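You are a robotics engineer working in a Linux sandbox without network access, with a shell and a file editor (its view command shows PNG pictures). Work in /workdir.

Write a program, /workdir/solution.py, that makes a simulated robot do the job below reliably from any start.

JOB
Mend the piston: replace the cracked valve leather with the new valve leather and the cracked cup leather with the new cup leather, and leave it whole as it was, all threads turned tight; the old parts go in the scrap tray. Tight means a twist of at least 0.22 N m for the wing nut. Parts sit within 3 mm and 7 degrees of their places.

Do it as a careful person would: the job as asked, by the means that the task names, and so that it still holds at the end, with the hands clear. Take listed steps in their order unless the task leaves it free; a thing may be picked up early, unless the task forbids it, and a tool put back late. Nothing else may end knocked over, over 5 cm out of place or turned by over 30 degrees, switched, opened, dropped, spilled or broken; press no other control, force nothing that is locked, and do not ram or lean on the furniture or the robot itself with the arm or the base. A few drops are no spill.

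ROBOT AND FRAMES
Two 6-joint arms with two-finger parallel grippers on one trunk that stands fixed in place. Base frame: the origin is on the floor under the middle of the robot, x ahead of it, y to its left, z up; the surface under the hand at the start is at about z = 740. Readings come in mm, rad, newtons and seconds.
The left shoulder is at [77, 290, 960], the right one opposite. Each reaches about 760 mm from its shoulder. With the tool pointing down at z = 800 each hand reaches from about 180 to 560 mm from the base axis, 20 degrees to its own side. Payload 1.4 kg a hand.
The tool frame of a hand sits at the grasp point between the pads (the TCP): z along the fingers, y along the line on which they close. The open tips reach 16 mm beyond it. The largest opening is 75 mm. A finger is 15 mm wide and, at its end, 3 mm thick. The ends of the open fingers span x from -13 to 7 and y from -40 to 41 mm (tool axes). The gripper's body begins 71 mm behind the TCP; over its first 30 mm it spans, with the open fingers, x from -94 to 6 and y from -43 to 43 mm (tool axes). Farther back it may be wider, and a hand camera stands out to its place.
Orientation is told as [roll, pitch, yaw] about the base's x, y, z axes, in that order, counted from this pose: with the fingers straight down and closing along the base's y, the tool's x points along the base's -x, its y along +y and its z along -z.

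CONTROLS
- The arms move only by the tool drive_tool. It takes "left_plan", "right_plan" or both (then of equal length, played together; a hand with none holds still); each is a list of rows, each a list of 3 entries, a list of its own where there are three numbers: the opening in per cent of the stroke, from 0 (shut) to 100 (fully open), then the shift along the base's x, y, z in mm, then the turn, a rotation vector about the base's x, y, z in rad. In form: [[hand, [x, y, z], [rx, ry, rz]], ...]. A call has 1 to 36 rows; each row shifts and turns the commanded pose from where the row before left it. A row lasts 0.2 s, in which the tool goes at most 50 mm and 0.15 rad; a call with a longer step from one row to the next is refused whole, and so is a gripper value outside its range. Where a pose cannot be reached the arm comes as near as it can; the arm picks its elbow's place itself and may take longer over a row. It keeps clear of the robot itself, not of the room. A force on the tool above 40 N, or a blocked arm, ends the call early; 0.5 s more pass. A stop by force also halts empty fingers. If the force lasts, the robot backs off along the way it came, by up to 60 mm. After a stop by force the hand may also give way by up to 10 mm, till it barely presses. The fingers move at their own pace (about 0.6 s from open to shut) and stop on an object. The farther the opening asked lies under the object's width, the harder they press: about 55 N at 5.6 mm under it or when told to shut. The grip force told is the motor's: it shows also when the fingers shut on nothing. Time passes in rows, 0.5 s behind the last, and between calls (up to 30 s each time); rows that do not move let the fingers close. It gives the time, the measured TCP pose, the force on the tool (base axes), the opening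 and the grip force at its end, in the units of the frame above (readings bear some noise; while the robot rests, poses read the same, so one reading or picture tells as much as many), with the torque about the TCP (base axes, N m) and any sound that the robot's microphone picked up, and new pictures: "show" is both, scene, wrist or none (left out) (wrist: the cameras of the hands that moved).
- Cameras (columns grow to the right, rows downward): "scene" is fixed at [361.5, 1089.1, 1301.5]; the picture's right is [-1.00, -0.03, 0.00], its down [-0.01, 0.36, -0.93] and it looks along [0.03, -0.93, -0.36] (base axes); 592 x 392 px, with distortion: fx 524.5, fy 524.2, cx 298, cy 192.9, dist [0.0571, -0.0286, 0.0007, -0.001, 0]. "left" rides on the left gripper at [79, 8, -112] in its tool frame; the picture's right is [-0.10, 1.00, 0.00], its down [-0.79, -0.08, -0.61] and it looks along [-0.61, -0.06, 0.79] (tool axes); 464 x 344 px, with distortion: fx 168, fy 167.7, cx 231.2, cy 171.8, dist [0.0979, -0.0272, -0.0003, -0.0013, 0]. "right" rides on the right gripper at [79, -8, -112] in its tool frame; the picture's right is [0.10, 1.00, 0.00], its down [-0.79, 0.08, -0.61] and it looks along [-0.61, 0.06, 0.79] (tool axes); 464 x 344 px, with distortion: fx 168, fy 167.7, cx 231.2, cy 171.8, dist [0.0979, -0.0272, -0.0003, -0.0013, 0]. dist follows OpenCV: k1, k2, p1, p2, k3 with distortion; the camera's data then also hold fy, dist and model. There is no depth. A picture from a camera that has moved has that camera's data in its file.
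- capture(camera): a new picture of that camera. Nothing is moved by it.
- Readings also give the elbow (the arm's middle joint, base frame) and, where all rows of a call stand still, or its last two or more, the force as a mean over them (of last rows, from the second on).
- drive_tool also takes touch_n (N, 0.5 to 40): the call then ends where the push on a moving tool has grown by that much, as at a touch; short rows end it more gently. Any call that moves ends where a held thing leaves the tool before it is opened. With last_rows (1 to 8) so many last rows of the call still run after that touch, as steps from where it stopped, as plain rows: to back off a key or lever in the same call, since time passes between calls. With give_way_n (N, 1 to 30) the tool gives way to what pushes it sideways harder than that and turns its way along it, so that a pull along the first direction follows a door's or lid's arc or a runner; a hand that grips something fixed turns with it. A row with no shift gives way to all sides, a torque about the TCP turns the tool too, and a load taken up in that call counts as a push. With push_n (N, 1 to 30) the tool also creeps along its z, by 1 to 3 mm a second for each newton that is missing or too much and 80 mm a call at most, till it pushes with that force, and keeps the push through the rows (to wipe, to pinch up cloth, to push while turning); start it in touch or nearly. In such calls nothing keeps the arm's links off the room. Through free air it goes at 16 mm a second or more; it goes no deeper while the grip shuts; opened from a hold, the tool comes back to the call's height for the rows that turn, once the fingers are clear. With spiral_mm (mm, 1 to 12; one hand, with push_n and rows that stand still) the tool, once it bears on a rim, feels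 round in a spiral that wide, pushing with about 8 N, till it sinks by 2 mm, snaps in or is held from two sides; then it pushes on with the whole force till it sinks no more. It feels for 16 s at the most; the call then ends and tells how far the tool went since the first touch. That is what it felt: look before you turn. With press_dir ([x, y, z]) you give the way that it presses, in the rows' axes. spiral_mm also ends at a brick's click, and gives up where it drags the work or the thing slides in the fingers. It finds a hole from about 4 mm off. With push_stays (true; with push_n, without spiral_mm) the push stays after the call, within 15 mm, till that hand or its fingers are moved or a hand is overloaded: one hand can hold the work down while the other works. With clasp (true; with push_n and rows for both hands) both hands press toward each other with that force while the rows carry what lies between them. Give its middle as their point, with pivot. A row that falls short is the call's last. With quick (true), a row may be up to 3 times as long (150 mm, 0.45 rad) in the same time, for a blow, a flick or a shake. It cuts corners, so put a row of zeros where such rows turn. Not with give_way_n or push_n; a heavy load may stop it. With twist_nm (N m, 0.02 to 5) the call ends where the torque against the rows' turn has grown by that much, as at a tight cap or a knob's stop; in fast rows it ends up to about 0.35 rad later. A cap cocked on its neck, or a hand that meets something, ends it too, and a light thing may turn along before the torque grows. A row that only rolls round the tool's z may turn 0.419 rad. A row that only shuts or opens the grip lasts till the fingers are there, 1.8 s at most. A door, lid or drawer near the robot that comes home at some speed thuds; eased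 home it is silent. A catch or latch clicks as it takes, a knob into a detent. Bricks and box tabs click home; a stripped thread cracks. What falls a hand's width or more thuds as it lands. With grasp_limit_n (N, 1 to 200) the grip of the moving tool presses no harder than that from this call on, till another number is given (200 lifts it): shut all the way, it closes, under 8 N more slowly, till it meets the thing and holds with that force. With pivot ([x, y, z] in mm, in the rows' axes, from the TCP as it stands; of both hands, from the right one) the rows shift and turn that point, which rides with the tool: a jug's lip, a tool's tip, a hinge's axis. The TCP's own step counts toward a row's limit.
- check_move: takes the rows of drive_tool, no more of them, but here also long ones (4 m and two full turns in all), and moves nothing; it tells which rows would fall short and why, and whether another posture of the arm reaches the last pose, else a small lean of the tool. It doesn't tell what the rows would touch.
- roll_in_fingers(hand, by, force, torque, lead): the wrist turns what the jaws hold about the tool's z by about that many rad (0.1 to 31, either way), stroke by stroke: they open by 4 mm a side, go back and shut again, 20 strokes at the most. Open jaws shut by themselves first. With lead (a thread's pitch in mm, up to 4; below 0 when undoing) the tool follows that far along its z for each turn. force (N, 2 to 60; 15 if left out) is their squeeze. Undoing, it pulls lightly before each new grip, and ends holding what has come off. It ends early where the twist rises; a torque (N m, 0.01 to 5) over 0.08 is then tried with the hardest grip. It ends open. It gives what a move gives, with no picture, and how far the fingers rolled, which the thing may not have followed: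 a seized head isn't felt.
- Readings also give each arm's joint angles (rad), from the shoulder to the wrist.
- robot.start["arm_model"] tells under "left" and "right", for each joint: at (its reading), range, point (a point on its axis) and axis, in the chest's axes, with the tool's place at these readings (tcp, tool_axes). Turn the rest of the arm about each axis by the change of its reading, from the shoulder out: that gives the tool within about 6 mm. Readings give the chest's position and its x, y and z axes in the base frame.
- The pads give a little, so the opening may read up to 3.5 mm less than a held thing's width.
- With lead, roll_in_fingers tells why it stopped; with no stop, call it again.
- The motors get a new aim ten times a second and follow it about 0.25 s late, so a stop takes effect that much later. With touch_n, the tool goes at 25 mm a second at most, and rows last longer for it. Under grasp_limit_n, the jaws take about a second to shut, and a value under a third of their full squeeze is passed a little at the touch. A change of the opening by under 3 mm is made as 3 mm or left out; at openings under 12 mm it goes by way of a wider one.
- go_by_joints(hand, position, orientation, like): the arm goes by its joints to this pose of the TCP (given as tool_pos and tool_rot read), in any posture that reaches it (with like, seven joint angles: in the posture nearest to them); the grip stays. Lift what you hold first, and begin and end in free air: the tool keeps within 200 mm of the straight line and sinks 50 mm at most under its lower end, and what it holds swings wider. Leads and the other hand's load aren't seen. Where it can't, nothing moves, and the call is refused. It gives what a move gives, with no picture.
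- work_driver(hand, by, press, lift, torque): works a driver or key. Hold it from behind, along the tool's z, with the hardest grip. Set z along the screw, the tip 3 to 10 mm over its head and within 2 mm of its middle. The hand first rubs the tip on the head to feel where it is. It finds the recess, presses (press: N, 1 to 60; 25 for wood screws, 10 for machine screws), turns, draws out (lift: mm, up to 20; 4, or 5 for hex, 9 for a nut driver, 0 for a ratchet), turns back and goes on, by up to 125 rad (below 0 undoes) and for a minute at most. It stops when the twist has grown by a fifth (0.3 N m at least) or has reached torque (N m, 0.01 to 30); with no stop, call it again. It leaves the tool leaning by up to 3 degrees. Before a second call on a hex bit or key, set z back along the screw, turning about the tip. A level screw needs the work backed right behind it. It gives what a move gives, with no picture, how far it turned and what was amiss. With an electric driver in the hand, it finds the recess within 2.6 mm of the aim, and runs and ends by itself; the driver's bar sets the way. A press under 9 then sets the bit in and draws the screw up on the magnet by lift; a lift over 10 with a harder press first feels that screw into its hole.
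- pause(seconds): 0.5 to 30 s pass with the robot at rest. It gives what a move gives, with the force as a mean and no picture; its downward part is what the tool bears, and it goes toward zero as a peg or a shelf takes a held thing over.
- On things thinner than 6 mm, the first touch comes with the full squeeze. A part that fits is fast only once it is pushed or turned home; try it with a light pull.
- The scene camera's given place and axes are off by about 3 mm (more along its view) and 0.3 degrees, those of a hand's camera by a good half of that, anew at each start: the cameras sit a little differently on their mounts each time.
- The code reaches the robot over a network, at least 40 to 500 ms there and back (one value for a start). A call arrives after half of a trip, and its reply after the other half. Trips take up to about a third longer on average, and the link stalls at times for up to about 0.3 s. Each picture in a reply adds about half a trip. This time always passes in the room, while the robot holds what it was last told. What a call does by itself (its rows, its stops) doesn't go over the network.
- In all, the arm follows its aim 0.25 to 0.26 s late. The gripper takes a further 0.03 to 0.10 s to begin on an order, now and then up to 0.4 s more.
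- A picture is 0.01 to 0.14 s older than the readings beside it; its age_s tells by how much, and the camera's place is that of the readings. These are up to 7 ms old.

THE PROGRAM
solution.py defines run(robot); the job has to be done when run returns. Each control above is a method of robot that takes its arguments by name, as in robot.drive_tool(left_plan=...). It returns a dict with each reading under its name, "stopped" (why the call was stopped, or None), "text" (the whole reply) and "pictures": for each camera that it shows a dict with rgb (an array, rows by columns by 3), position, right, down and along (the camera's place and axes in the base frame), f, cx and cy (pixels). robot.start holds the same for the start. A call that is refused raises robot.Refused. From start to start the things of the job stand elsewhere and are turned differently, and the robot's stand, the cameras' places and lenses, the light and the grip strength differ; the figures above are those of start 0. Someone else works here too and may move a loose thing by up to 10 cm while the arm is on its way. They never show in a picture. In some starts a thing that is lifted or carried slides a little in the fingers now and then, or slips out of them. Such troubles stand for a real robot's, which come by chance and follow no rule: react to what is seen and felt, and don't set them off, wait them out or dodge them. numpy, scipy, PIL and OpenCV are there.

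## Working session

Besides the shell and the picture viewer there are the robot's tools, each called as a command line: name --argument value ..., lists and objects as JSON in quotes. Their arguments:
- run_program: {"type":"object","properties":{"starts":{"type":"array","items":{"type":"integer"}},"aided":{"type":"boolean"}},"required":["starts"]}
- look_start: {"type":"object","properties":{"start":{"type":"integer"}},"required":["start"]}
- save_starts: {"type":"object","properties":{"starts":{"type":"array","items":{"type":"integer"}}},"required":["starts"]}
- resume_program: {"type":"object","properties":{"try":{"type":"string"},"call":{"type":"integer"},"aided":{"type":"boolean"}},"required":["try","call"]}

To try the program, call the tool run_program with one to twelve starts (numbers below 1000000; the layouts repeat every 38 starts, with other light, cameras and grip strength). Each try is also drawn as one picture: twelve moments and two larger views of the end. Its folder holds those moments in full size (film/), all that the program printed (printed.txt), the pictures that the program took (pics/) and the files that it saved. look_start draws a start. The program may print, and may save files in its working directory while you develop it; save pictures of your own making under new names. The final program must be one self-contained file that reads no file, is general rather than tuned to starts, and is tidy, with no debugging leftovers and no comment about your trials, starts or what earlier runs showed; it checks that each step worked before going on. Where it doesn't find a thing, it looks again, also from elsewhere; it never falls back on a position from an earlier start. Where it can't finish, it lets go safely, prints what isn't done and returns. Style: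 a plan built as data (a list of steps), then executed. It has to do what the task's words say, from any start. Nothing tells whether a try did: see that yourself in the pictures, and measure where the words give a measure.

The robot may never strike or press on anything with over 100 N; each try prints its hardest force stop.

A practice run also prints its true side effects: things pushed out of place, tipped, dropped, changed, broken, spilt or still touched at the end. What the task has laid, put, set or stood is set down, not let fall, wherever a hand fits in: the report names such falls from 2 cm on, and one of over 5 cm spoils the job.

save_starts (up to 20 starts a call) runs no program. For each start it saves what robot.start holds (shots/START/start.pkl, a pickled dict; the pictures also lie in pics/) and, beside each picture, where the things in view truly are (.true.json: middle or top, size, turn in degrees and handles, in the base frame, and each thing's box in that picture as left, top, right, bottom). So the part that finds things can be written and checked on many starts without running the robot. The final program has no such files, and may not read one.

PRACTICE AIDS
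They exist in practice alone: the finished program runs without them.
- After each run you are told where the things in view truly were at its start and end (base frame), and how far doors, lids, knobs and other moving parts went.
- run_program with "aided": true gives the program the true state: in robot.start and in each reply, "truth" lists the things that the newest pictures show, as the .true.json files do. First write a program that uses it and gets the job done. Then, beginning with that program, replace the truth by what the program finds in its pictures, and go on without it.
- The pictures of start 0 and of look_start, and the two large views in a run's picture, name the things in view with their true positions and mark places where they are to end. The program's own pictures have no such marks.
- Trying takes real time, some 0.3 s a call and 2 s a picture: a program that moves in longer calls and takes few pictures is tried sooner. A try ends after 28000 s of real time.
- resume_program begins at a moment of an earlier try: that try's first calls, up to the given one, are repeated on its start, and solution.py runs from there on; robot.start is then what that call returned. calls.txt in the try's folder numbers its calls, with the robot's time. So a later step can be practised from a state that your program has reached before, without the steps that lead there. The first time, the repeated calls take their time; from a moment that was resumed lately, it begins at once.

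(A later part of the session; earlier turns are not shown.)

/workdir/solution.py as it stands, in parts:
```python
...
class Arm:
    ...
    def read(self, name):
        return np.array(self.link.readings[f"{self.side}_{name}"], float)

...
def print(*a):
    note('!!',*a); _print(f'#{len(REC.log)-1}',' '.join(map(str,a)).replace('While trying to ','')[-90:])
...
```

run_program --starts '[0,4,22]' --aided true

```text
start 0: the program ran to its end; ended at 1341 s after 522 calls; force stops 1, the hardest at 42 N; side effects: none; picture: runs/014_start0/film.png
truly, at the start (base frame, mm): new valve leather middle [352.0, 232.0, 772.0], turned -117.0 degrees; valve seat middle [435.0, -20.0, 783.0], turned -90.0 degrees; new cup leather middle [347.0, 124.0, 757.0], turned 123.0 degrees; wing nut middle [435.0, -20.0, 808.0], turned -90.0 degrees; cracked valve leather middle [435.0, -20.0, 772.0], turned -90.0 degrees; cracked cup leather middle [435.0, -20.0, 789.0], turned -90.0 degrees; scrap tray top [455.0, -205.0, 744.0], turned -90.0 degrees; peg board middle [389.0, 213.0, 759.0], turned -117.0 degrees; scrap tray middle [455.0, -205.0, 754.0], turned -90.0 degrees
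truly, at the end (base frame, mm): new valve leather middle [435.0, -20.0, 772.0], turned -100.0 degrees; valve seat middle [435.0, -20.0, 783.0], turned -41.0 degrees; new cup leather middle [436.0, -20.0, 789.0], turned 124.0 degrees; wing nut middle [435.0, -20.0, 808.0], turned -94.0 degrees; cracked valve leather middle [439.0, -176.0, 746.0], turned -119.0 degrees; cracked cup leather middle [470.0, -238.0, 751.0], turned -157.0 degrees; scrap tray top [452.0, -207.0, 744.0], turned -89.0 degrees; peg board middle [389.0, 213.0, 759.0], turned -117.0 degrees; scrap tray middle [452.0, -207.0, 754.0], turned -89.0 degrees
#214 take off the valve seat: the valve seat cannot be taken as planned.
#231  42 N (the readings are from after the stop); the commanded pose is now the measured one).
#368 put the new cup leather on the rod: the new cup leather does not go down to its place.
#522 The piston is mended.

start 4: the program ran to its end; ended at 926 s after 368 calls; force stops 0; side effects: none; picture: runs/014_start4/film.png
truly, at the start (base frame, mm): new valve leather middle [468.0, 140.0, 772.0], turned -82.0 degrees; new cup leather middle [549.0, 18.0, 755.0], turned -1.0 degrees; wing nut middle [485.0, -70.0, 808.0], turned -90.0 degrees; cracked cup leather middle [485.0, -70.0, 789.0], turned -90.0 degrees; scrap tray top [505.0, -255.0, 744.0], turned -90.0 degrees; peg board middle [510.0, 147.0, 759.0], turned -82.0 degrees; scrap tray middle [505.0, -255.0, 754.0], turned -90.0 degrees
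truly, at the end (base frame, mm): new valve leather middle [468.0, 140.0, 772.0], turned -82.0 degrees; valve seat middle [335.0, 31.0, 749.0], turned 173.0 degrees; new cup leather middle [549.0, 18.0, 755.0], turned -1.0 degrees; wing nut middle [375.0, -36.0, 752.0], turned -136.0 degrees; cracked valve leather middle [485.0, -71.0, 772.0], turned -90.0 degrees; cracked cup leather middle [521.0, -225.0, 751.0], turned -75.0 degrees; scrap tray top [505.0, -255.0, 744.0], turned -90.0 degrees; scrap tray middle [505.0, -255.0, 754.0], turned -90.0 degrees; peg board middle [510.0, 147.0, 759.0], turned -82.0 degrees
#28 take off the wing nut: the fingers did not close on the wing nut.
#57 take off the wing nut: the fingers did not close on the wing nut.
#86 take off the wing nut: the fingers did not close on the wing nut.
#123 take off the wing nut: the fingers did not close on the wing nut.
#135 take off the wing nut: the fingers did not close on the wing nut.
#146 take off the wing nut: the fingers did not close on the wing nut.
#157 take off the wing nut: the fingers did not close on the wing nut.
#235 take off the valve seat: the valve seat cannot be taken as planned.
#280 take off the valve seat: the valve seat is no longer where it was.
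#319 take off the valve seat: the valve seat cannot be put down as planned.
#368 n the wing nut tight; see that the cracked leathers lie in the tray; draw the hands clear.

start 22: the program ran to its end; ended at 1064 s after 444 calls; force stops 0; side effects: none; picture: runs/014_start22/film.png
truly, at the start (base frame, mm): new valve leather middle [451.0, 158.0, 772.0], turned -91.0 degrees; new cup leather middle [334.0, 142.0, 747.0], turned 80.0 degrees; wing nut middle [435.0, -20.0, 808.0], turned -90.0 degrees; cracked cup leather middle [435.0, -20.0, 789.0], turned -90.0 degrees; scrap tray top [455.0, -205.0, 744.0], turned -90.0 degrees; peg board middle [493.0, 157.0, 759.0], turned -91.0 degrees; scrap tray middle [455.0, -205.0, 754.0], turned -90.0 degrees
truly, at the end (base frame, mm): new valve leather middle [436.0, -21.0, 772.0], turned -77.0 degrees; valve seat middle [435.0, -20.0, 783.0], turned -101.0 degrees; new cup leather middle [435.0, -19.0, 789.0], turned 94.0 degrees; wing nut middle [435.0, -20.0, 808.0], turned -96.0 degrees; cracked valve leather middle [441.0, -236.0, 746.0], turned -106.0 degrees; cracked cup leather middle [469.0, -177.0, 751.0], turned -91.0 degrees; scrap tray top [455.0, -205.0, 744.0], turned -90.0 degrees; scrap tray middle [455.0, -205.0, 754.0], turned -90.0 degrees; peg board middle [493.0, 157.0, 759.0], turned -91.0 degrees
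#251 put the new valve leather on the rod: the new valve leather cannot be taken as planned.
#444 The piston is mended.
```

```bash
cd /workdir && cat tmp/plantest.txt | cut -c1-120; sed -n 1,75p runs/014_start4/notes.txt | cut -c1-200
```

```text
6 [485. -20.] NOSTROKE r45:3.0 r45:2.6 r45:1.4 r30:2.8 l60:1.8 r30:0.5 r45:2.2 r45:2.1 23s
7 [435. -70.] r0.3 r30:2.7 r30:2.1 r30:1.7 r30:2.4 r45:1.4 r30:0.1 r45:1.9 r30:1.9 23s
8 [485.  30.] l0.2 l45:2.6 r60:2.7 l45:1.5 r45:3.2 l45:1.9 r45:0.5 l45:1.7 l45:2.1 25s
9 [435. -70.] r0.3 r30:2.6 r30:2.1 r30:1.5 r30:2.4 r45:1.1 r30:0.1 r45:2.5 r30:1.9 30s
10 [485. -70.] r0.3 r45:2.6 r45:2.6 r45:1.5 r30:2.7 l60:1.4 r30:0.3 r45:2.3 r45:2.1 34s
11 [485. -70.] r0.3 r45:2.6 r45:2.6 r45:1.5 r30:2.7 l45:1.8 r30:0.3 r45:1.7 r45:2.1 21s
12 [435.  80.] l0.3 l30:2.8 r45:2.2 l30:1.9 r45:2.7 l30:1.1 r45:0.5 l30:1.6 l30:1.9 28s
13 [435. -20.] r0.3 r30:2.6 r30:2.1 r30:1.4 r30:2.4 l45:1.0 r30:0.2 l30:1.7 r30:1.9 33s
14 [435. -20.] r0.3 r30:2.6 r30:2.1 r30:1.4 r30:2.4 l15:1.4 r30:0.2 r75:7.7 r30:1.9 29s
15 [485.  30.] l0.2 l45:2.6 r60:2.7 l45:1.5 r45:3.2 l45:1.3 r45:0.5 l75:7.7 l45:2.1 28s
16 [435. -70.] r0.3 r30:3.2 r30:2.1 r30:1.7 r30:2.4 r45:1.1 r30:0.1 r30:1.9 r30:1.9 23s
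17 [435.  80.] l0.3 l30:2.6 r45:2.2 l30:1.4 r45:2.7 l30:0.9 l30:0.1 l45:3.4 l30:1.9 18s
18 [435. -20.] r0.3 r30:2.6 r30:2.1 l30:1.5 r30:2.4 l45:1.4 l30:0.2 l30:2.1 r30:1.9 24s
19 [ 435. -120.] r0.3 r30:2.6 r30:2.1 r30:1.4 r30:2.4 l60:1.7 r30:0.1 r60:3.2 r30:1.9 23s
20 [435. -70.] r0.3 r30:2.6 r30:2.1 r30:1.5 r30:2.4 l45:1.3 l30:0.5 r45:2.1 r30:1.9 16s
21 [435. -70.] r0.3 r30:2.6 r30:2.1 r30:1.5 r30:2.4 l45:1.5 l30:0.6 r30:2.0 r30:1.9 21s
22 [435. -20.] r0.3 r30:2.6 r30:2.1 r30:1.4 r30:2.4 l45:1.0 r30:0.2 l30:1.7 r30:1.9 20s
23 [435. -20.] r0.3 r30:2.6 r30:2.1 r30:1.5 r30:2.4 l30:1.2 l30:0.3 l30:2.2 r30:1.9 20s
24 [485.  30.] l0.2 l45:2.6 r60:2.7 l45:1.5 r45:3.2 l45:1.6 r45:0.5 l45:3.4 l45:2.1 20s
25 [435. -20.] r0.3 r30:2.6 r30:2.1 r30:1.6 r30:2.4 l30:1.2 r30:0.2 r45:2.4 r30:1.9 29s
26 [435.  80.] l0.3 l30:2.6 r45:2.2 l30:1.5 r45:2.7 l30:1.8 l30:0.2 l30:1.8 l30:1.9 21s
27 [485.  80.] l0.4 l30:2.5 r60:2.7 l45:1.5 r45:3.5 l60:2.7 l30:0.3 l30:1.7 l30:2.1 25s
28 [435. -20.] r0.3 r30:2.6 r30:2.1 r30:1.6 r30:2.4 l45:1.0 r30:0.2 r45:2.5 r30:1.9 17s
29 [435. -70.] r0.3 r30:2.6 r30:2.1 r30:1.5 r30:2.4 l30:1.7 r30:0.1 r30:1.6 r30:1.9 18s
30 [ 435. -120.] r0.3 r30:2.9 r30:2.1 r30:1.6 r30:2.4 r30:0.9 r30:0.1 l45:2.5 r30:1.9 27s
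31 [ 485. -120.] r0.4 r30:2.5 r45:2.6 r45:1.5 r30:2.6 r60:1.8 r30:0.3 r45:2.1 r30:2.0 21s
32 [435. -20.] r0.3 r30:2.6 r30:2.1 l30:1.5 r30:2.4 l45:1.2 l30:0.2 l30:2.9 r30:1.9 17s
33 [435. -20.] r0.3 r30:2.6 r30:2.1 r30:1.6 r30:2.4 l30:1.1 r30:0.2 r45:1.9 r30:1.9 26s
34 [485. -70.] r0.3 r45:2.6 r45:2.6 r45:1.5 r30:2.7 l60:1.5 r30:0.3 r45:2.0 r45:2.1 33s
35 [485.  30.] l0.2 l45:2.6 r60:2.7 l45:1.5 r45:3.2 l45:1.0 r45:0.5 l60:2.9 l45:2.1 24s
36 [435. -70.] r0.3 r30:2.9 r30:2.1 r30:2.0 r30:2.4 l45:1.0 r30:0.1 r30:1.6 r30:1.9 21s
37 [435. -70.] r0.3 r30:2.6 r30:2.1 r30:1.4 r30:2.4 l30:1.6 l30:0.5 r45:2.1 r30:1.9 28s
STEP find the piston, the new leathers and the scrap tray t 0.0 # 0
   #1 t4.8 r 21r g75 d[   1.4 -250.7  -71.5] rz-0.40  -> [289.9, -420.2, 961.2] F [4.4, -2.9, 1.3] Tz 0.04 w 75.0 0.0  
   #2 t7.8 l 12r g75 d[136.9  73.1 -15.1] rz-0.41  -> [400.4, 150.6, 973.8] F [5.7, -2.1, 3.4] Tz 0.05 w 75.0 0.1  
   #3 capture left
  G3 l st 0.85 tr 0.90 bd 0.70 ncup? 0.65(-1,1,1)T19/17 nval? 0.63(71,-114,3)T15/0
   #4 t14.4 l 16r g75 d[  47.3 -191.9  -94.3] rz-1.00  -> [446.9, -37.7, 870.0] F [2.9, -1.9, 0.7] Tz -0.01 w 75.0 0.1  
   #5 capture left
  G5 l st 0.91 tr 0.65 bd 0.33 ncup? 0.49(-108,-250,13)T90/17 nval? 0.54(65,-115,12)T17/0
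   #6 t23.6 l 13r g75 d[2.8 2.2 2.7] rz1.39  -> [449.8, -39.5, 876.1] F [1.1, -1.9, 0.1] Tz 0.0 w 75.0 0.1  
   #7 capture left
  G7 l st 0.90 tr 0.76 bd 0.39 ncup? 0.59(7,3,-9)T159/17 nval 0.58(54,-127,11)T8/0WRONG
   #8 t31.2 l 31r g75 d[-161.   457.6   81.7] rz0.45  -> [290.4, 417.5, 960.5] F [2.2, 0.2, 1.1] Tz 0.03 w 75.0 0.1  
   #9 t35.9 r 20r g75 d[110. 270.  10.] rz0.82  -> [398.1, -152.5, 971.0] F [-0.2, 0.2, 0.7] Tz -0.01 w 75.0 0.1  
   #10 capture right
  G10 r st 0.85 tr 0.75 bd 0.64 ncup? 0.67(8,9,-8)T180/17
   #11 t40.2 r 14r g75 d[ 86.5  85.5 -93.3] rz-0.65  -> [486.5, -67.4, 869.1] F [-2.7, 0.4, 0.1] Tz -0.03 w 75.0 0.1  
   #12 capture right
  G12 r st 0.90 tr 0.85 bd 0.58 nval 0.53(57,-132,17)T17/0WRONG ncup? 0.52(-3,0,3)T154/17
   #13 t51.5 r 13r g75 d[-7.2 -4.8  4. ] rz1.39  -> [478.6, -71.0, 877.5] F [0.2, -0.5, -0.3] Tz -0.02 w 75.0 0.1  
   #14 capture right
  G14 r st 0.90 tr 0.44 bd 0.52 nval? 0.62(77,-132,-2)T52/0 ncup? 0.75(3,6,-4)T180/17
   #15 t55.3 r 8r g75 d[ 36.1  65.3 -28.5] rz-0.61  -> [515.8, -5.5, 853.4] F [-7.8, -3.9, -0.3] Tz -0.01 w 75.0 0.1  
   #16 capture right
  G16 r st 0.91 bd 0.57 ncup? 0.53(2,2,2)T180/17 nval? 0.48(69,-132,4)T20/0
   #17 t61.3 r 10r g75 d[-8.5 -0.4  3.6] rz-0.90  -> [507.1, -4.5, 856.6] F [-3.9, -3.0, -0.5] Tz 0.02 w 75.0 0.1  
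   #18 capture right
  G18 r st 0.92 tr 0.82 bd 0.49 ncup 0.56(9,3,-8)T180/17WRONG nval? 0.51(55,-120,9)T73/0
   #19 t67.4 r 16r g75 d[-12.7  11.1  -2.6] rz1.82  -> [492.5, 6.7, 851.7] F [3.8, 2.0, 0.2] Tz -0.01 w 75.0 0.1  
   #20 capture right
  G20 r bd 0.51 ncup 0.49(5,9,-10)T156/17WRONG nval 0.58(77,-133,-2)T52/0WRONG
STEP take off the wing nut t 67.4 # 20
   #21 t72.0 r 13r g62 d[ -9.8 -71.8   3.1] rz-1.00  -> [481.8, -64.9, 853.4] F [1.3, 0.9, -0.4] Tz 0.03 w 62.0 0.0  
   #22 capture right
  L22 r st 0.91 tr 0.68 bd 0.56
  nut on rod 0.55 level 56.0 seen 56.3 yaw 92 ([485.0, -70.0, 808.0], -90.0, 0, [796.0, 820.0])
   #23 t73.6 r 3r g62 d[-1.7 -1.2 -0.1] rz-0.00  -> [480.1, -66.6, 853.4] F [1.1, 0.7, 0.0] Tz 0.04 w 62.0 0.1  
   #24 t74.4 r 1r g62 d[0. 0. 0.] rz0.00 {'grasp_limit_n': 200} -> [480.3, -67.0, 853.2] F [0.5, 0.3, 0.0] Tz 0.0 w 62.0 0.1  
   #25 t76.0 r 5r g62 d[  3.9  -2.6 -33.4] rz1.11 {'quick': True} -> [487.4, -67.7, 825.4] F [-5.8, -1.5, 0.4] Tz -0.07 w 62.0 0.0  
   #26 capture right
  L26 r st 0.79 bd 0.48
  nut on rod 0.53 level 56.0 seen 56.5 yaw 95 ([485.0, -70.0, 808.0], -90.0, 0, [796.0, 820.0])
   #27 t79.2 r 12r g62 d[-1.2  0.1 -2.6] rz0.05  -> [484.1, -68.9, 819.6] F [0.4, 0.1, 0.2] Tz 0.0 w 62.0 0.1  
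   #28 t80.7 r 1r g0 d[0. 0. 0.] rz0.00 {'grasp_limit_n': 200.0} -> [484.2, -70.1, 820.0] F [0.7, 0.2, -0.3] Tz -0.05 w 38.8 49.8  
!! While trying to take off the wing nut: the fingers did not close on the wing nut.
 LETGO lag 0.1 None
   #29 t81.5 r 1r g51 d[0. 0. 0.] rz0.00 {'grasp_limit_n': 200} -> [484.9, -69.3, 821.2] F [5.2, 2.4, -0.4] Tz 0.04 w 50.8 0.0  
   #30 t85.1 r 15r g51 d[-0.4 -0.9 33.5] rz-0.00  -> [483.5, -69.4, 852.7] F [-1.9, -0.8, -0.3] Tz -0.01 w 50.8 0.1  
   #31 t86.1 r 1r g75 d[0. 0. 0.] rz0.00 {'grasp_limit_n': 200} -> [483.1, -69.7, 852.9] F [-0.7, -0.1, 0.4] Tz 0.0 w 75.0 0.0  
   #32 t89.5 r 12r g62 d[-2.2  4.2  0.7] rz-1.15  -> [482.9, -66.4, 851.5] F [2.6, 1.4, 0.4] Tz 0.08 w 62.0 0.1  
   #33 capture right
  L33 r st 0.93 tr 0.67 bd 0.56
  nut on rod 0.56 level 56.0 seen 56.4 yaw 95 ([485.0, -70.0, 808.0], -88.0, 0, [796.0, 820.0])
   #34 t91.1 r 3r g62 d[-0.8  1.2  1.8] rz0.00  -> [481.4, -65.2, 854.0] F [5.8, 3.7, -0.8] Tz -0.01 w 62.0 0.0  
   #35 t91.8 r 1r g62 d[0. 0. 0.] rz0.00 {'grasp_limit_n': 200} -> [481.2, -65.0, 853.5] F [1.5, 0.2, 0.1] Tz 0.05 w 62.0 0.1  
   #36 t93.6 r 6r g62 d[  3.7  -3.3 -33.5] rz1.16 {'quick': True} -> [484.0, -65.9, 824.5] F [-4.4, -1.9, -0.9] Tz -0.03 w 62.0 0.0  
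   #37 capture right
  L37 r st 0.81 bd 0.53
  nut on rod 0.50 level 56.0 seen 57.0 yaw 94 ([485.0, -70.0, 808.0], -88.0, 0, [796.0, 820.0])
   #38 t96.9 r 12r g62 d[-0.5  0.3 -2.1] rz-0.00  -> [483.5, -68.7, 820.1] F [1.8, 0.1, 0.1] Tz 0.01 w 62.0 0.1  
   #39 t98.6 r 1r g0 d[0. 0. 0.] rz0.00 {'grasp_limit_n': 200.0} -> [483.6, -67.3, 824.4] F [-0.6, -0.5, 0.4] Tz -0.05 w 16.4 50.0 stopped in row 1 (right hand): the held thing left the tool; the comm
 CLASP 16.4 50.0 ([485.0, -70.0, 808.0], -88.0, 0, [796.0, 820.0])
   #40 t99.6 r 2r g0 d[ 2.6 -0.4 -4.3] rz0.42 {'quick': True} -> [484.8, -67.4, 823.3] F [3.7, 1.2, 1.1] Tz -0.04 w 16.4 50.5  
   #41 t100.8 r 1r g62 d[0. 0. 0.] rz0.00 {'grasp_limit_n': 200} -> [485.5, -67.6, 822.5] F [-0.5, 0.2, 0.6] Tz -0.06 w 62.0 0.1  
   #42 t103.6 r 11r g62 d[-1.   7.4 -0.3] rz-3.14 {'quick': True} -> [486.0, -60.5, 821.6] F [1.4, 0.2, 0.0] Tz 0.04 w 62.0 0.1  
   #43 capture right
  L43 r st 0.92 tr 0.80 bd 0.21 ncup? 0.08(6,11,-10)T156/17 nval? 0.10(79,-132,-2)T52/0
  nut on rod 0.54 level 56.1 seen 56.6 yaw 115 ([485.0, -70.0, 808.0], -64.0, 0, [796.0, 820.0])
   #44 t106.9 r 12r g62 d[-1.3 -0.7  0.4] rz-0.05  -> [484.5, -61.1, 821.3] F [1.7, 2.6, -0.3] Tz -0.01 w 62.0 0.1  
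   #45 t108.1 r 1r g0 d[0. 0. 0.] rz0.00 {'grasp_limit_n': 200.0} -> [483.5, -60.4, 821.0] F [0.6, -0.1, 2.0] Tz 0.02 w 16.4 50.3  
 CLASP 16.4 50.3 ([485.0, -70.0, 808.0], -64.0, 0, [796.0, 820.0])
   #46 t111.3 r 12r g0 d[ 1.9 -7.2  1.5] rz3.19 {'quick': True} -> [484.6, -68.2, 822.3] F [-8.3, -3.2, -0.4] Tz -0.09 w 16.4 50.0  
   #47 t112.5 r 1r g62 d[0. 0. 0.] rz0.00 {'grasp_limit_n': 200} -> [486.1, -69.1, 822.6] F [-0.8, -0.4, 1.0] Tz -0.04 w 62.0 0.0  
   #48 t115.2 r 11r g62 d[-1.2  7.5 -1.3] rz-3.14 {'quick': True} -> [484.8, -60.2, 821.7] F [-4.8, -2.5, -0.4] Tz 0.05 w 62.0 0.0  
   #49 capture right
  L49 r st 0.92 tr 0.87 bd 0.24
```

```bash
cd /workdir && grep -v '^   #' runs/014_start4/notes.txt | sed -n '/STEP put the cracked cup/,$p' | cut -c1-200 | head -70
```

```text
STEP put the cracked cup leather in the scrap tray t 390.4 # 194
 TAKE cracked cup leather right yaw 0.26 pitch 0.45 slack 18 cost 2.5 [476.37 -76.91 800.52] ([485.0, -70.0, 789.0], -90.0, 0, [781.0, 796.0])
  G196 r st 0.88 tr 0.89 bd 0.44 ncup? 0.50(-5,-3,8)T15/17 nval? 0.49(3,3,0)
  G199 r st 0.87 tr 0.85 bd 0.51 ncup 0.59(40,-18,5)T22/17WRONG nval? 0.49(160,-198,-20)T26/0
 CLASP 56.1 10.9 ([485.0, -71.0, 789.0], -90.0, 0, [781.0, 796.0])
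  L205 r ocup* 0.40(1,1,-1) st 0.89 tr 0.88 bd 0.46
 PUT tray_spots [ 3.22  0.13 19.59] [-0.43  0.   -0.9 ]
  G207 r ocup* 0.76(-1,-1,-1) st 0.88 tr 0.86 bd 0.41 nval? 0.35(161,-198,-20)T26/0
 LETGO lag 2.3 ([521.0, -225.0, 753.0], -75.0, 1, [745.0, 760.0])
  G213 r st 0.82 tr 0.85 bd 0.38 ocup 0.80(-1,-2,0) ocup@rod 0.02 nval? 0.51(9,-281,-20)T26/0
STEP take off the valve seat t 464.0 # 213
 TAKE valve seat right yaw 0.26 pitch 0.30 slack 18 cost 1.4 [477.79 -76.45 793.06] ([485.0, -71.0, 783.0], -90.0, 0, [774.0, 792.0])
  G215 r st 0.90 tr 0.91 bd 0.47 ocup 0.78(-1,-2,0) ncup 0.47(43,-15,11)T30/17WRONG nval? 0.49(3,2,0)
  G218 r st 0.88 tr 0.88 bd 0.52 ocup 0.79(-1,-2,0) nval? 0.35(3,2,0)
 CLASP 48.0 39.5 ([485.0, -71.0, 783.0], -90.0, 0, [774.0, 793.0])
  L225 r seat* 0.66(-0,1,0) st 0.90 tr 0.93 bd 0.49 ocup 0.77(-1,-2,0)
 PUT table_spots [ 2.4   0.42 19.22] [-0.29  0.   -0.96]
  G227 r seat* 0.66(-1,3,-1) st 0.79 tr 0.84 nut 0.64(-0,2,0) nval? 0.41(143,-285,-16)T15/0
 LETGO lag 3.2 ([314.0, -77.0, 750.0], -54.0, 0, [741.0, 759.0])
  G233 r st 0.78 tr 0.85 bd 0.77 nut 0.73(-0,3,0) seat 0.76(-3,2,-0)T180/0 seat@rod 0.00 nval? 0.48(-105,-191,-8)T19/0
 TAKE valve seat right yaw 1.05 pitch 0.80 slack 18 cost 24.4 [302.98 -88.65 759.44] ([315.0, -77.0, 749.0], -54.0, 0, [740.0, 758.0])
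  G235 r st 0.64 bd 0.40 nval 0.60(-163,-229,-15)T13/0WRONG
!! While trying to take off the valve seat: the valve seat cannot be taken as planned.
 TAKE valve seat left yaw 4.19 pitch 0.80 slack 18 cost 26.8 [311.59 -73.74 759.44] ([315.0, -77.0, 749.0], -54.0, 0, [740.0, 758.0])
  G239 l tr 0.59 nut 0.54(0,-4,-3)T4/0
  G242 l tr 0.47
 CLASP 48.4 40.3 ([312.0, -75.0, 749.0], -55.0, 0, [740.0, 758.0])
  L246 l seat* 0.52(-0,-1,1)T178/1 tr 0.69 nut 0.54(1,-2,0)
 PUT table_spots [-6.49 -0.14  8.43] [ 0.72 -0.    0.7 ]
  G249 l seat* 0.52(1,3,4)T95/84 st 0.93 nut 0.63(-0,1,0) nval? 0.24(-164,-229,-15)T13/0
 LETGO lag 3.0 ([314.0, 23.0, 765.0], 116.0, 85, [733.0, 798.0])
  G255 l st 0.92 seat? 0.53(-1,3,-0)T90/90 seat@rod 0.02 nval? 0.28(-164,-229,-15)T13/0
  G257 l st 0.85 bd 0.50 nut 0.65(-0,2,-0) seat 0.56(2,2,-3)T91/90 seat@rod 0.02 nval 0.55(5,3,-0)
 TAKE valve seat left yaw -2.67 pitch -0.10 slack 18 cost 10.6 [313.68  20.12 772.3 ] ([316.0, 24.0, 765.0], 118.0, 90, [733.0, 797.0])
  G259 l st 0.96 nut 0.76(0,1,0) seat 0.63(1,2,-1)T90/90
  G262 l nut 0.74(0,1,0) seat 0.73(0,1,-1)T90/90
 CLASP 48.7 39.4 ([316.0, 23.0, 765.0], 119.0, 90, [733.0, 796.0])
  L269 l seat* 0.65(3,3,4)T85/91 nut 0.74(2,2,0)
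 PUT table_spots [12.11  0.37  8.07] [-0.98 -0.03 -0.18]
  G271 l seat* 0.73(1,4,2)T30/145 st 0.61 tr 0.89
 LETGO lag 2.9 ([314.0, -78.0, 759.0], -133.0, 150, [735.0, 784.0])
  G277 l st 0.64 tr 0.96 seat 0.65(-1,2,-10)T180/150WRONG seat@rod 0.03
 TAKE valve seat right yaw 1.83 pitch -0.60 slack 18 cost 23.8 [307.41 -77.26 758.16] ([314.0, -78.0, 759.0], -133.0, 150, [735.0, 784.0])
  G280 r st 0.88 bd 0.77 seat? 0.36(21,-72,-0)T180/180 seat@rod 0.04
!! While trying to take off the valve seat: the valve seat is no longer where it was.
  G283 r st 0.86 tr 0.89 bd 0.74 nut 0.73(0,2,-0) ocup 0.71(-0,-2,0) seat 0.88(-1,3,-0)T180/180 seat@rod 0.00
 TAKE valve seat left yaw 0.52 pitch -0.60 slack 18 cost 24.1 [291.88  -4.43 758.29] ([292.0, -4.0, 749.0], -132.0, 180, [740.0, 758.0])
  G286 l tr 0.96 seat 0.76(-0,4,0)T180/180
  G289 l st 0.93 seat 0.72(-0,3,3)T176/180
 CLASP 48.4 38.6 ([292.0, -5.0, 749.0], -132.0, 180, [740.0, 758.0])
  L296 l seat* 0.74(-0,4,3)T176/179 st 0.91
 PUT table_spots [ 4.21 -0.39  3.34] [-0.51  0.    0.86]
  G298 l seat* 0.64(1,2,-0)T100/97 st 0.63 tr 0.89
 LETGO lag 0.8 ([312.0, -76.0, 765.0], -166.0, 95, [734.0, 796.0])
  G304 l st 0.70 tr 0.95 seat? 0.52(1,1,-2)T83/90 seat@rod 0.09
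  G306 l st 0.83 tr 0.59 bd 0.32 nut 0.76(-0,2,-0) ncup 0.39(41,-12,9)T29/17WRONG seat 0.84(-1,2,0)T90/90 seat@rod 0.14
 TAKE valve seat right yaw 2.10 pitch 0.90 slack 10 cost 5.8 [316.48 -82.15 773.1 ] ([317.0, -70.0, 764.0], -148.0, 90, [730.0, 798.0])
  G309 r bd 0.50
  G313 r bd 0.66
 CLASP 47.7 40.1 ([318.0, -70.0, 764.0], -149.0, 90, [730.0, 798.0])
  L317 r seat* 0.64(-2,0,1)T89/89 bd 0.57
 PUT table_spots [-4.36  0.21 19.05] [ 0.62  0.   -0.78]
  G319 r seat* 0.65(-1,2,1) st 0.97 bd 0.64 nut 0.69(-1,1,0)
!! While trying to take off the valve seat: the valve seat cannot be put down as planned.
 PUT table_spots [-4.59  1.18 18.87] [ 0.62  0.   -0.78]
  G322 r seat* 0.69(-1,2,1) st 0.93 bd 0.80 nut 0.66(-1,1,0)
 LETGO lag 3.4 ([373.0, 44.0, 750.0], -66.0, 1, [741.0, 760.0])
  G328 r st 0.93 bd 0.62 nut 0.67(-0,1,0) nval 0.56(2,2,2) seat 0.62(-0,3,0)T180/0 seat@rod 0.00
 TAKE valve seat right yaw 0.79 pitch 0.80 slack 18 cost 24.3 [363.7   33.67 759.46] ([374.0, 44.0, 749.0], -66.0, 0, [740.0, 758.0])
  G330 r st 0.73 bd 0.34 nut 0.62(0,2,0)
```

```bash
cd /workdir && grep -v '^   #' runs/014_start0/notes.txt | grep -v 'nut on rod\|CLASP 16' | awk '!/^  L/ || /\*/' | cut -c1-190 | head -120
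```

```text
STEP find the piston, the new leathers and the scrap tray t 0.0 # 0
  G3 l st 0.91 tr 0.77(11,1)WRONG bd 0.73(-9,-1) ncup? 0.74(-6,-2,0) nval? 0.43(350,-305,-30)
  G5 l st 0.91 tr 0.70 ncup 0.56(74,-219,6)T47/0WRONG nval? 0.42(343,-322,-20)T26/0
  G7 l st 0.95 tr 0.64 bd 0.67 ncup 0.38(69,-226,9)T62/0WRONG nval? 0.46(328,-297,-12)T52/0
  G10 r st 0.88 tr 0.77 bd 0.64 ncup? 0.73(-1,1,0) nval? 0.65(-2,4,-0)
  G12 r st 0.96 tr 0.78 bd 0.64 ncup? 0.66(362,-191,-12)T169/0 nval? 0.54(174,-482,-12)T52/0
  G14 r st 0.90 bd 0.71 ncup? 0.44(344,-191,1)T154/0 nval? 0.44(333,-267,-2)T52/0
  G16 r ncup? 0.54(359,-181,-6) nval? 0.47(324,-305,-10)T26/0
  G18 r tr 0.72 ncup? 0.54(356,-195,2)T26/0 nval? 0.47(315,-300,-10)T26/0
  G20 r st 0.80 bd 0.47 ncup? 0.36(358,-193,2)T26/0 nval? 0.48(336,-250,-20)T26/0
  G22 r ncup? 0.50(345,-169,2)T26/0 nval? 0.42(314,-281,10)T26/0
  G24 r tr 0.98 ncup 0.57(341,-197,2)T165/0WRONG nval? 0.50(312,-288,11)T17/0
  G26 r st 0.79 bd 0.45 ncup? 0.42(333,-167,9)T43/0 nval? 0.34(312,-288,11)T17/0
  G28 r ncup 0.57(355,-171,-10)T180/0WRONG nval? 0.43(318,-298,-10)T26/0
  G30 r tr 0.98 ncup 0.56(347,-216,12)T90/0WRONG nval? 0.46(360,-280,-12)T52/0
  G32 r st 0.81 bd 0.45 ncup? 0.40(347,-215,12)T90/0 nval? 0.41(326,-269,-20)T26/0
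  G34 r ncup? 0.48(352,-186,6)T26/0 nval? 0.45(338,-263,-2)T52/0
  G36 r tr 0.97 ncup? 0.55(361,-184,2)T26/0 nval? 0.52(343,-330,-12)T52/0
  G38 r st 0.76 bd 0.43 ncup? 0.50(342,-145,12)T90/0 nval? 0.50(315,-274,-10)T26/0
  G40 r ncup? 0.58(323,-183,38)T129/0 nval? 0.44(303,-318,18)T52/0
  G42 r ncup? 0.54(352,-167,-10)T180/0 nval? 0.55(334,-305,-8)T52/0
  G44 r tr 0.98 ncup? 0.49(348,-213,1)T134/0 nval? 0.45(367,-290,-24)T21/0
  G46 r st 0.82 bd 0.45 ncup? 0.44(323,-160,15)T77/0 nval? 0.40(367,-290,-24)T21/0
  G48 r ncup? 0.49(331,-156,11)T90/0 nval? 0.46(333,-293,-10)T26/0
  G50 r tr 1.00 ncup 0.57(370,-215,2)T26/0WRONG nval? 0.50(334,-286,-20)T26/0
  G52 r st 0.78 bd 0.43 ncup? 0.43(65,-40,22)T90/0 nval? 0.47(327,-266,-12)T52/0
  G54 r st 0.96 bd 0.63 ncup? 0.80(2,2,0) nval? 0.59(2,3,-0)
  G57 l st 0.90 tr 0.89 bd 0.80 ncup 0.69(2,2,0) nval 0.60(4,3,2)T4/0
STEP take off the wing nut t 296.4 # 57
  L144 r nut* 0.71(1,-0,0) st 0.89 bd 0.60
 PUT table_spots [ 4.55  0.45 23.31] [-0.3   0.   -0.96]
  G146 r nut* 0.70(-1,1,1) st 0.87 tr 0.38 bd 0.82
 LETGO lag 2.5 ([350.0, -18.0, 752.0], -135.0, 0, [740.0, 764.0])
  G152 r st 0.92 tr 0.63 bd 0.71 nut 0.80(-1,1,0) nut@rod 0.00
STEP put the cracked cup leather in the scrap tray t 478.6 # 152
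 TAKE cracked cup leather right yaw 0.52 pitch 0.30 slack 18 cost 2.1 [433.02 -25.69 800.56] ([435.0, -20.0, 789.0], -90.0, 0, [781.0, 796.0])
  G154 r st 0.95 tr 0.70 bd 0.50 nut 0.78(-1,2,0) ncup 0.71(2,2,0)
  G157 r st 0.96 tr 0.68 bd 0.56 nut 0.82(-1,2,0) ncup 0.67(2,2,0)
 CLASP 56.2 8.8 ([435.0, -21.0, 789.0], -90.0, 0, [781.0, 796.0])
  L162 r ocup* 0.79(-0,0,-1) st 0.98 tr 0.72 bd 0.52 nut 0.76(-1,2,0) ncup 0.63(2,2,0)
 PUT tray_spots [ 3.06  0.41 19.  ] [-0.29  0.   -0.96]
  G164 r ocup* 0.80(-2,-1,-0) tr 0.90
 LETGO lag 1.4 ([472.0, -236.0, 751.0], -158.0, 0, [744.0, 759.0])
  G170 r tr 0.95 ocup 0.84(-2,-1,0) ocup@rod 0.00
STEP take off the valve seat t 522.6 # 170
 TAKE valve seat right yaw 0.52 pitch 0.30 slack 18 cost 1.6 [432.87 -25.66 793.06] ([435.0, -20.0, 783.0], -90.0, 0, [774.0, 792.0])
  G172 r st 0.95 tr 0.76 bd 0.52 nut 0.80(-1,2,0) ncup 0.72(2,2,0)
  G175 r st 0.93 tr 0.79 bd 0.52 nut 0.80(-1,2,0) ncup 0.67(2,2,0)
 CLASP 48.0 33.0 ([435.0, -20.0, 783.0], -90.0, 0, [774.0, 793.0])
  L180 r seat* 0.77(-0,1,-0) st 0.95 tr 0.65 bd 0.50 nut 0.75(-1,2,0) ncup 0.68(2,2,0)
 PUT table_spots [ 3.34  0.4  18.9 ] [-0.3   0.   -0.96]
  G182 r seat* 0.69(-2,1,0) st 0.86 tr 0.98 bd 0.72
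 LETGO lag 2.2 ([350.0, -98.0, 749.0], -77.0, 0, [740.0, 758.0])
  G188 r st 0.91 tr 0.98 bd 0.89 seat 0.84(-3,1,-0)T180/0 seat@rod 0.06
 TAKE valve seat right yaw 0.52 pitch 0.80 slack 18 cost 24.5 [ 341.27 -105.86  759.39] ([351.0, -98.0, 749.0], -77.0, 0, [740.0, 758.0])
  G190 r st 0.62 tr 0.80 bd 0.55
  G193 r st 0.35 tr 0.92 bd 0.53
 CLASP 48.4 32.6 ([351.0, -97.0, 749.0], -77.0, 0, [740.0, 758.0])
  L198 r seat* 0.56(-2,-1,1)T178/2 tr 0.97 bd 0.57
 PUT table_spots [-6.5   0.01  5.2 ] [ 0.72 -0.    0.69]
  G200 r seat* 0.62(-2,1,4)T95/85 st 0.92 tr 0.71
 LETGO lag 4.8 ([351.0, -96.0, 765.0], 30.0, 87, [734.0, 796.0])
  G206 r st 0.98 tr 0.82 seat 0.65(-2,0,1)T90/90 seat@rod 0.17
 TAKE valve seat right yaw -1.08 pitch -0.70 slack 10 cost 7.6 [ 345.09 -106.16  772.03] ([344.0, -98.0, 764.0], 30.0, 90, [730.0, 798.0])
  G208 r st 0.98 bd 0.84 nut 0.75(-0,1,0) seat 0.47(-1,2,-1)T93/90
  G214 r st 0.96 bd 0.90 nut 0.73(-1,2,0) seat 0.41(-2,-3,14)T94/90WRONG
!! While trying to take off the valve seat: the valve seat cannot be taken as planned.
 TAKE valve seat right yaw -1.05 pitch -0.60 slack 18 cost 8.0 [ 344.38 -108.72  785.99] ([344.0, -98.0, 764.0], 30.0, 90, [730.0, 798.0])
  G217 r st 0.98 bd 0.90 nut 0.70(-0,2,0) seat 0.70(-1,1,0)T90/90
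  G220 r st 0.96 bd 0.92 nut 0.71(-0,2,0) seat 0.65(-1,1,0)T90/90
 CLASP 48.4 32.8 ([349.0, -96.0, 764.0], 29.0, 90, [731.0, 798.0])
  L227 r seat* 0.53(-7,-0,-4)T91/92 st 0.96 bd 0.98 nut 0.73(-1,2,0)
 PUT table_spots [ 4.2  -4.69 17.64] [-0.86 -0.04 -0.51]
  G229 r seat* 0.59(5,3,2)T6/178 tr 0.43 bd 0.44
!! While trying to take off the valve seat: the right arm was held up (stopped in row 7 (right hand): the force on the tool passed its limit at 42 N (the readings are from after the stop); t
 PUT table_spots [ 2.66 -2.49 19.44] [-0.86 -0.04 -0.51]
  G234 r seat* 0.59(-3,-2,0)T11/175 tr 0.75 bd 0.53
 LETGO lag -7.7 ([348.0, -100.0, 752.0], 148.0, 175, [741.0, 764.0])
  G240 r st 0.57 tr 0.72 bd 0.51 seat 0.78(1,1,0)T180/180 seat@rod 0.17
 TAKE valve seat right yaw 0.52 pitch 0.80 slack 18 cost 24.5 [ 342.68 -105.91  759.79] ([349.0, -99.0, 749.0], 148.0, 180, [740.0, 758.0])
  G242 r st 0.70 tr 0.84 bd 0.57
  G245 r st 0.20 tr 0.92 bd 0.51
 CLASP 48.4 35.1 ([350.0, -99.0, 749.0], 149.0, 180, [740.0, 758.0])
  L250 r seat* 0.59(1,1,0)T179/178 tr 0.96 bd 0.45
 PUT table_spots [-5.99  0.51  6.42] [0.71 0.02 0.71]
  G252 r seat* 0.75(-2,1,0)T96/95 st 0.95 tr 0.67
 LETGO lag 1.7 ([331.0, -95.0, 765.0], -148.0, 94, [732.0, 798.0])
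  G258 r st 0.94 tr 0.61 seat 0.71(-2,1,-1)T90/90 seat@rod 0.06
 TAKE valve seat right yaw -1.06 pitch -0.60 slack 18 cost 7.6 [ 329.05 -108.87  777.52] ([325.0, -96.0, 765.0], -150.0, 90, [736.0, 793.0])
  G260 r st 0.97 bd 0.84 nut 0.72(-0,1,0) seat 0.55(-1,1,-1)T91/90
  G263 r st 0.95 bd 0.93 nut 0.73(-1,1,0) seat 0.50(-2,1,-0)T90/90
 CLASP 47.6 36.3 ([325.0, -96.0, 764.0], -149.0, 90, [735.0, 793.0])
  L267 r seat* 0.51(-1,2,-1)T89/89 st 0.96 bd 0.80 nut 0.75(-1,1,0)
 PUT table_spots [ 9.06  0.45 23.03] [-0.82  0.   -0.57]
  G269 r seat* 0.69(-1,2,0)T6/6 st 0.58 tr 0.68 bd 0.48
 LETGO lag 0.2 ([330.0, -98.0, 750.0], -41.0, 3, [740.0, 761.0])
  G275 r st 0.63 tr 0.86 bd 0.49 seat 0.77(-0,3,-0) seat@rod 0.04
STEP put the cracked valve leather in the scrap tray t 781.7 # 275
 TAKE cracked valve leather right yaw 0.52 pitch 0.30 slack 18 cost 2.4 [432.66 -25.56 783.06] ([435.0, -20.0, 772.0], -90.0, 0, [770.0, 775.0])
  G277 r st 0.93 tr 0.70 bd 0.51 nut 0.81(-1,1,0) ncup 0.71(1,2,0)
  G281 r st 0.93 tr 0.74 bd 0.51 nut 0.81(-1,1,0)
 CLASP 47.2 21.5 ([434.0, -20.0, 772.0], -90.0, 0, [770.0, 775.0])
  L287 r oval* 0.69(-1,-0,0) st 0.95 tr 0.72 bd 0.52 nut 0.75(-1,1,0) ncup 0.76(1,2,0)
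 PUT tray_spots [ 1.95  0.47 13.07] [-0.3   0.   -0.96]
  G289 r oval* 0.82(-3,-1,1) st 0.89 tr 0.88 ocup 0.86(-3,-1,0)
 LETGO lag 2.1 ([439.0, -176.0, 751.0], -119.0, 0, [749.0, 753.0])
  G295 r st 0.89 tr 0.88 ocup 0.90(-3,-1,0) oval 0.85(-2,-1,0) oval@rod 0.00
STEP put the new valve leather on the rod t 831.7 # 295
 TAKE new valve leather left yaw 5.24 pitch 0.30 slack 18 cost 1.3 [355.9  234.58 785.08] ([352.0, 232.0, 772.0], -117.0, 0, [770.0, 774.0])
  G298 l st 0.81 bd 0.69(6,1) nval 0.68(5,2,0)
  G302 l bd 0.70(6,1) nval 0.60(5,2,0)
 CLASP 47.2 21.3 ([352.0, 232.0, 773.0], -117.0, 0, [771.0, 775.0])
  L306 l nval* 0.76(6,1,-1) st 0.86 bd 0.72(6,2)
 PUT rod_spots [-0.68 -0.41 13.74] [-0.28  0.   -0.96]
  G308 l nval* 0.63(0,-1,0) st 0.94 tr 0.83 nut 0.45(-2,4,-0)T12/0 seat 0.72(-3,3,-0) oval 0.75(-4,-3,0)
  G311 l nval* 0.66(0,-1,-1) st 0.97 tr 0.88 nut 0.71(-1,2,0) seat 0.72(-3,3,-0)
 LETGO lag 2.0 ([435.0, -20.0, 773.0], -99.0, 1, [770.0, 775.0])
  G318 l st 0.93 tr 0.91 nut 0.73(-1,2,0) seat 0.70(-3,3,-0) nval 0.81(0,-1,0) nval@rod 0.70
STEP put the valve seat back t 885.7 # 318
 TAKE valve seat right yaw 0.52 pitch 0.15 slack 18 cost 0.4 [ 330.16 -105.1   758.4 ] ([330.0, -99.0, 749.0], -41.0, 0, [740.0, 758.0])
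```

```bash
cd /workdir && grep -B3 -h 'did not close' runs/014_start4/notes.txt | cut -c1-170; ls runs/014_start4/pics | grep png | head -20 | tr '\n' ' '
```

```text
  nut on rod 0.53 level 56.0 seen 56.5 yaw 95 ([485.0, -70.0, 808.0], -90.0, 0, [796.0, 820.0])
   #27 t79.2 r 12r g62 d[-1.2  0.1 -2.6] rz0.05  -> [484.1, -68.9, 819.6] F [0.4, 0.1, 0.2] Tz 0.0 w 62.0 0.1  
   #28 t80.7 r 1r g0 d[0. 0. 0.] rz0.00 {'grasp_limit_n': 200.0} -> [484.2, -70.1, 820.0] F [0.7, 0.2, -0.3] Tz -0.05 w 38.8 49.8  
!! While trying to take off the wing nut: the fingers did not close on the wing nut.
--
  nut on rod 0.61 level 57.6 seen 58.6 yaw 118 ([485.0, -70.0, 810.0], -62.0, 0, [798.0, 822.0])
   #56 t129.7 r 12r g62 d[-0.4 -1.5 -0.1] rz-0.01  -> [483.5, -61.7, 819.6] F [0.2, -0.8, 0.3] Tz 0.03 w 61.7 0.1  
   #57 t131.2 r 1r g0 d[0. 0. 0.] rz0.00 {'grasp_limit_n': 200.0} -> [484.0, -61.3, 819.6] F [2.2, 0.9, 0.7] Tz -0.01 w 38.8 50.0  
!! While trying to take off the wing nut: the fingers did not close on the wing nut.
--
  nut on rod 0.64 level 59.9 seen 60.2 yaw 117 ([485.0, -70.0, 812.0], 118.0, 0, [800.0, 824.0])
   #85 t182.7 r 12r g62 d[-0.1 -1.  -0.2] rz-0.02  -> [483.0, -62.1, 821.3] F [2.5, 1.0, -0.4] Tz 0.0 w 62.3 0.0  
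   #86 t183.7 r 1r g0 d[0. 0. 0.] rz0.00 {'grasp_limit_n': 200.0} -> [483.4, -61.8, 821.0] F [-2.1, -1.5, -0.8] Tz 0.06 w 38.8 50.1  
!! While trying to take off the wing nut: the fingers did not close on the wing nut.
--
   #121 t249.5 r 12r g62 d[0.2 0.5 0.3] rz-0.01  -> [481.0, -61.2, 825.5] F [2.3, 1.9, -0.5] Tz 0.04 w 62.0 0.0  
   #122 t252.5 r 12r g62 d[1.9 0.3 1.1] rz-0.00  -> [484.0, -62.1, 825.6] F [-1.0, -0.4, 0.1] Tz 0.0 w 62.0 0.0  
   #123 t253.5 r 1r g0 d[0. 0. 0.] rz0.00 {'grasp_limit_n': 200.0} -> [483.3, -60.7, 826.2] F [-1.3, 0.1, -0.1] Tz 0.06 w 38.8 49.8  
!! While trying to take off the wing nut: the fingers did not close on the wing nut.
--
   #133 t270.9 r 12r g62 d[-0.6  1.2  0.2] rz-0.01  -> [485.5, -59.1, 828.5] F [-2.1, -2.0, -0.7] Tz 0.0 w 61.7 0.0  
   #134 t273.9 r 12r g62 d[-1.5 -1.1 -0.9] rz-0.00  -> [483.3, -61.4, 826.4] F [-3.8, -2.3, -0.9] Tz -0.02 w 61.7 0.0  
   #135 t275.4 r 1r g0 d[0. 0. 0.] rz0.00 {'grasp_limit_n': 200.0} -> [483.2, -60.5, 825.8] F [-1.2, 0.1, -0.1] Tz -0.07 w 38.8 50.3  
!! While trying to take off the wing nut: the fingers did not close on the wing nut.
--
  nut on rod 0.61 level 62.9 seen 63.0 yaw 117 ([485.0, -70.0, 815.0], 118.0, 0, [803.0, 827.0])
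   #145 t292.6 r 12r g62 d[-0.2  0.9 -0.4] rz-0.02  -> [483.4, -62.4, 825.0] F [1.2, -0.3, -0.2] Tz -0.01 w 61.7 0.0  
   #146 t294.1 r 1r g0 d[0. 0. 0.] rz0.00 {'grasp_limit_n': 200.0} -> [483.8, -61.5, 826.2] F [1.7, 1.0, 0.4] Tz 0.04 w 38.8 49.6  
!! While trying to take off the wing nut: the fingers did not close on the wing nut.
--
  nut on rod 0.53 level 62.9 seen 62.8 yaw 116 ([485.0, -70.0, 815.0], 118.0, 0, [803.0, 827.0])
   #156 t311.4 r 12r g62 d[-0.4 -0.5 -0.7] rz0.04  -> [483.6, -60.9, 826.5] F [1.2, 0.7, -0.6] Tz -0.02 w 61.7 0.2  
   #157 t312.9 r 1r g0 d[0. 0. 0.] rz0.00 {'grasp_limit_n': 200.0} -> [483.6, -61.2, 826.4] F [-0.2, 0.6, -0.3] Tz 0.04 w 38.8 50.2  
!! While trying to take off the wing nut: the fingers did not close on the wing nut.
000_left.png 000_right.png 000_scene.png 004_left.png 007_left.png 010_left.png 014_right.png 017_right.png 020_right.png 022_right.png 025_right.png 028_right.png 030_right.png 035_right.png 044_right.png 049_right.png 057_right.png 064_right.png 072_right.png 080_right.png 
```

```bash
cd /workdir && cat > tmp/getviews2.py <<'EOF'
import sys,pickle,numpy as np,builtins
for run in sys.argv[1:]:
    g={'__name__':'builtins'}
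    exec(open(f'runs/{run}/solution.py').read(),g)
    out=[]
    def hook(arm,v,tag,n):
        R=g['REC']; o=R.log[-1][2]; sc=arm.scene; P=lambda p:p and (p.p,p.R)
        out.append(dict(n=n,tag=tag,side=arm.side,pic=o['pictures'][arm.side],mount=P(arm.mount),width=arm.width,eye=P(v.eye),stand=sc.state[42:45].copy(),marks=[P(m.pose) for m in sc.landmarks],truth=dict(R.truth),origin=g['ORIGIN'][:1],
            parts={p.name:(P(p.pose),p.sure,p in sc.on_rod) for p in sc.parts},held=sc.in_hand and sc.in_hand.name,hold=P(arm.hold)))
    g['HOOK'][0]=hook; g['_print']=lambda *a:0
    try: g['logged'](g['main'])(g['Replay'](None,f'runs/{run}/log.pkl',10**6))
    except SystemExit: pass
    pickle.dump(out,open(f'tmp/views_{run}.pkl','wb')); print(run,len(out),out[-1]['n'])
EOF
export OMP_NUM_THREADS=1; time (python3 tmp/getviews2.py 014_start0 & python3 tmp/getviews2.py 014_start4 014_start22; wait)
```

```text
014_start0 129 521
014_start4 86 365
014_start22 104 443
real	5m54.100s
user	10m15.585s
sys	0m1.265s
```

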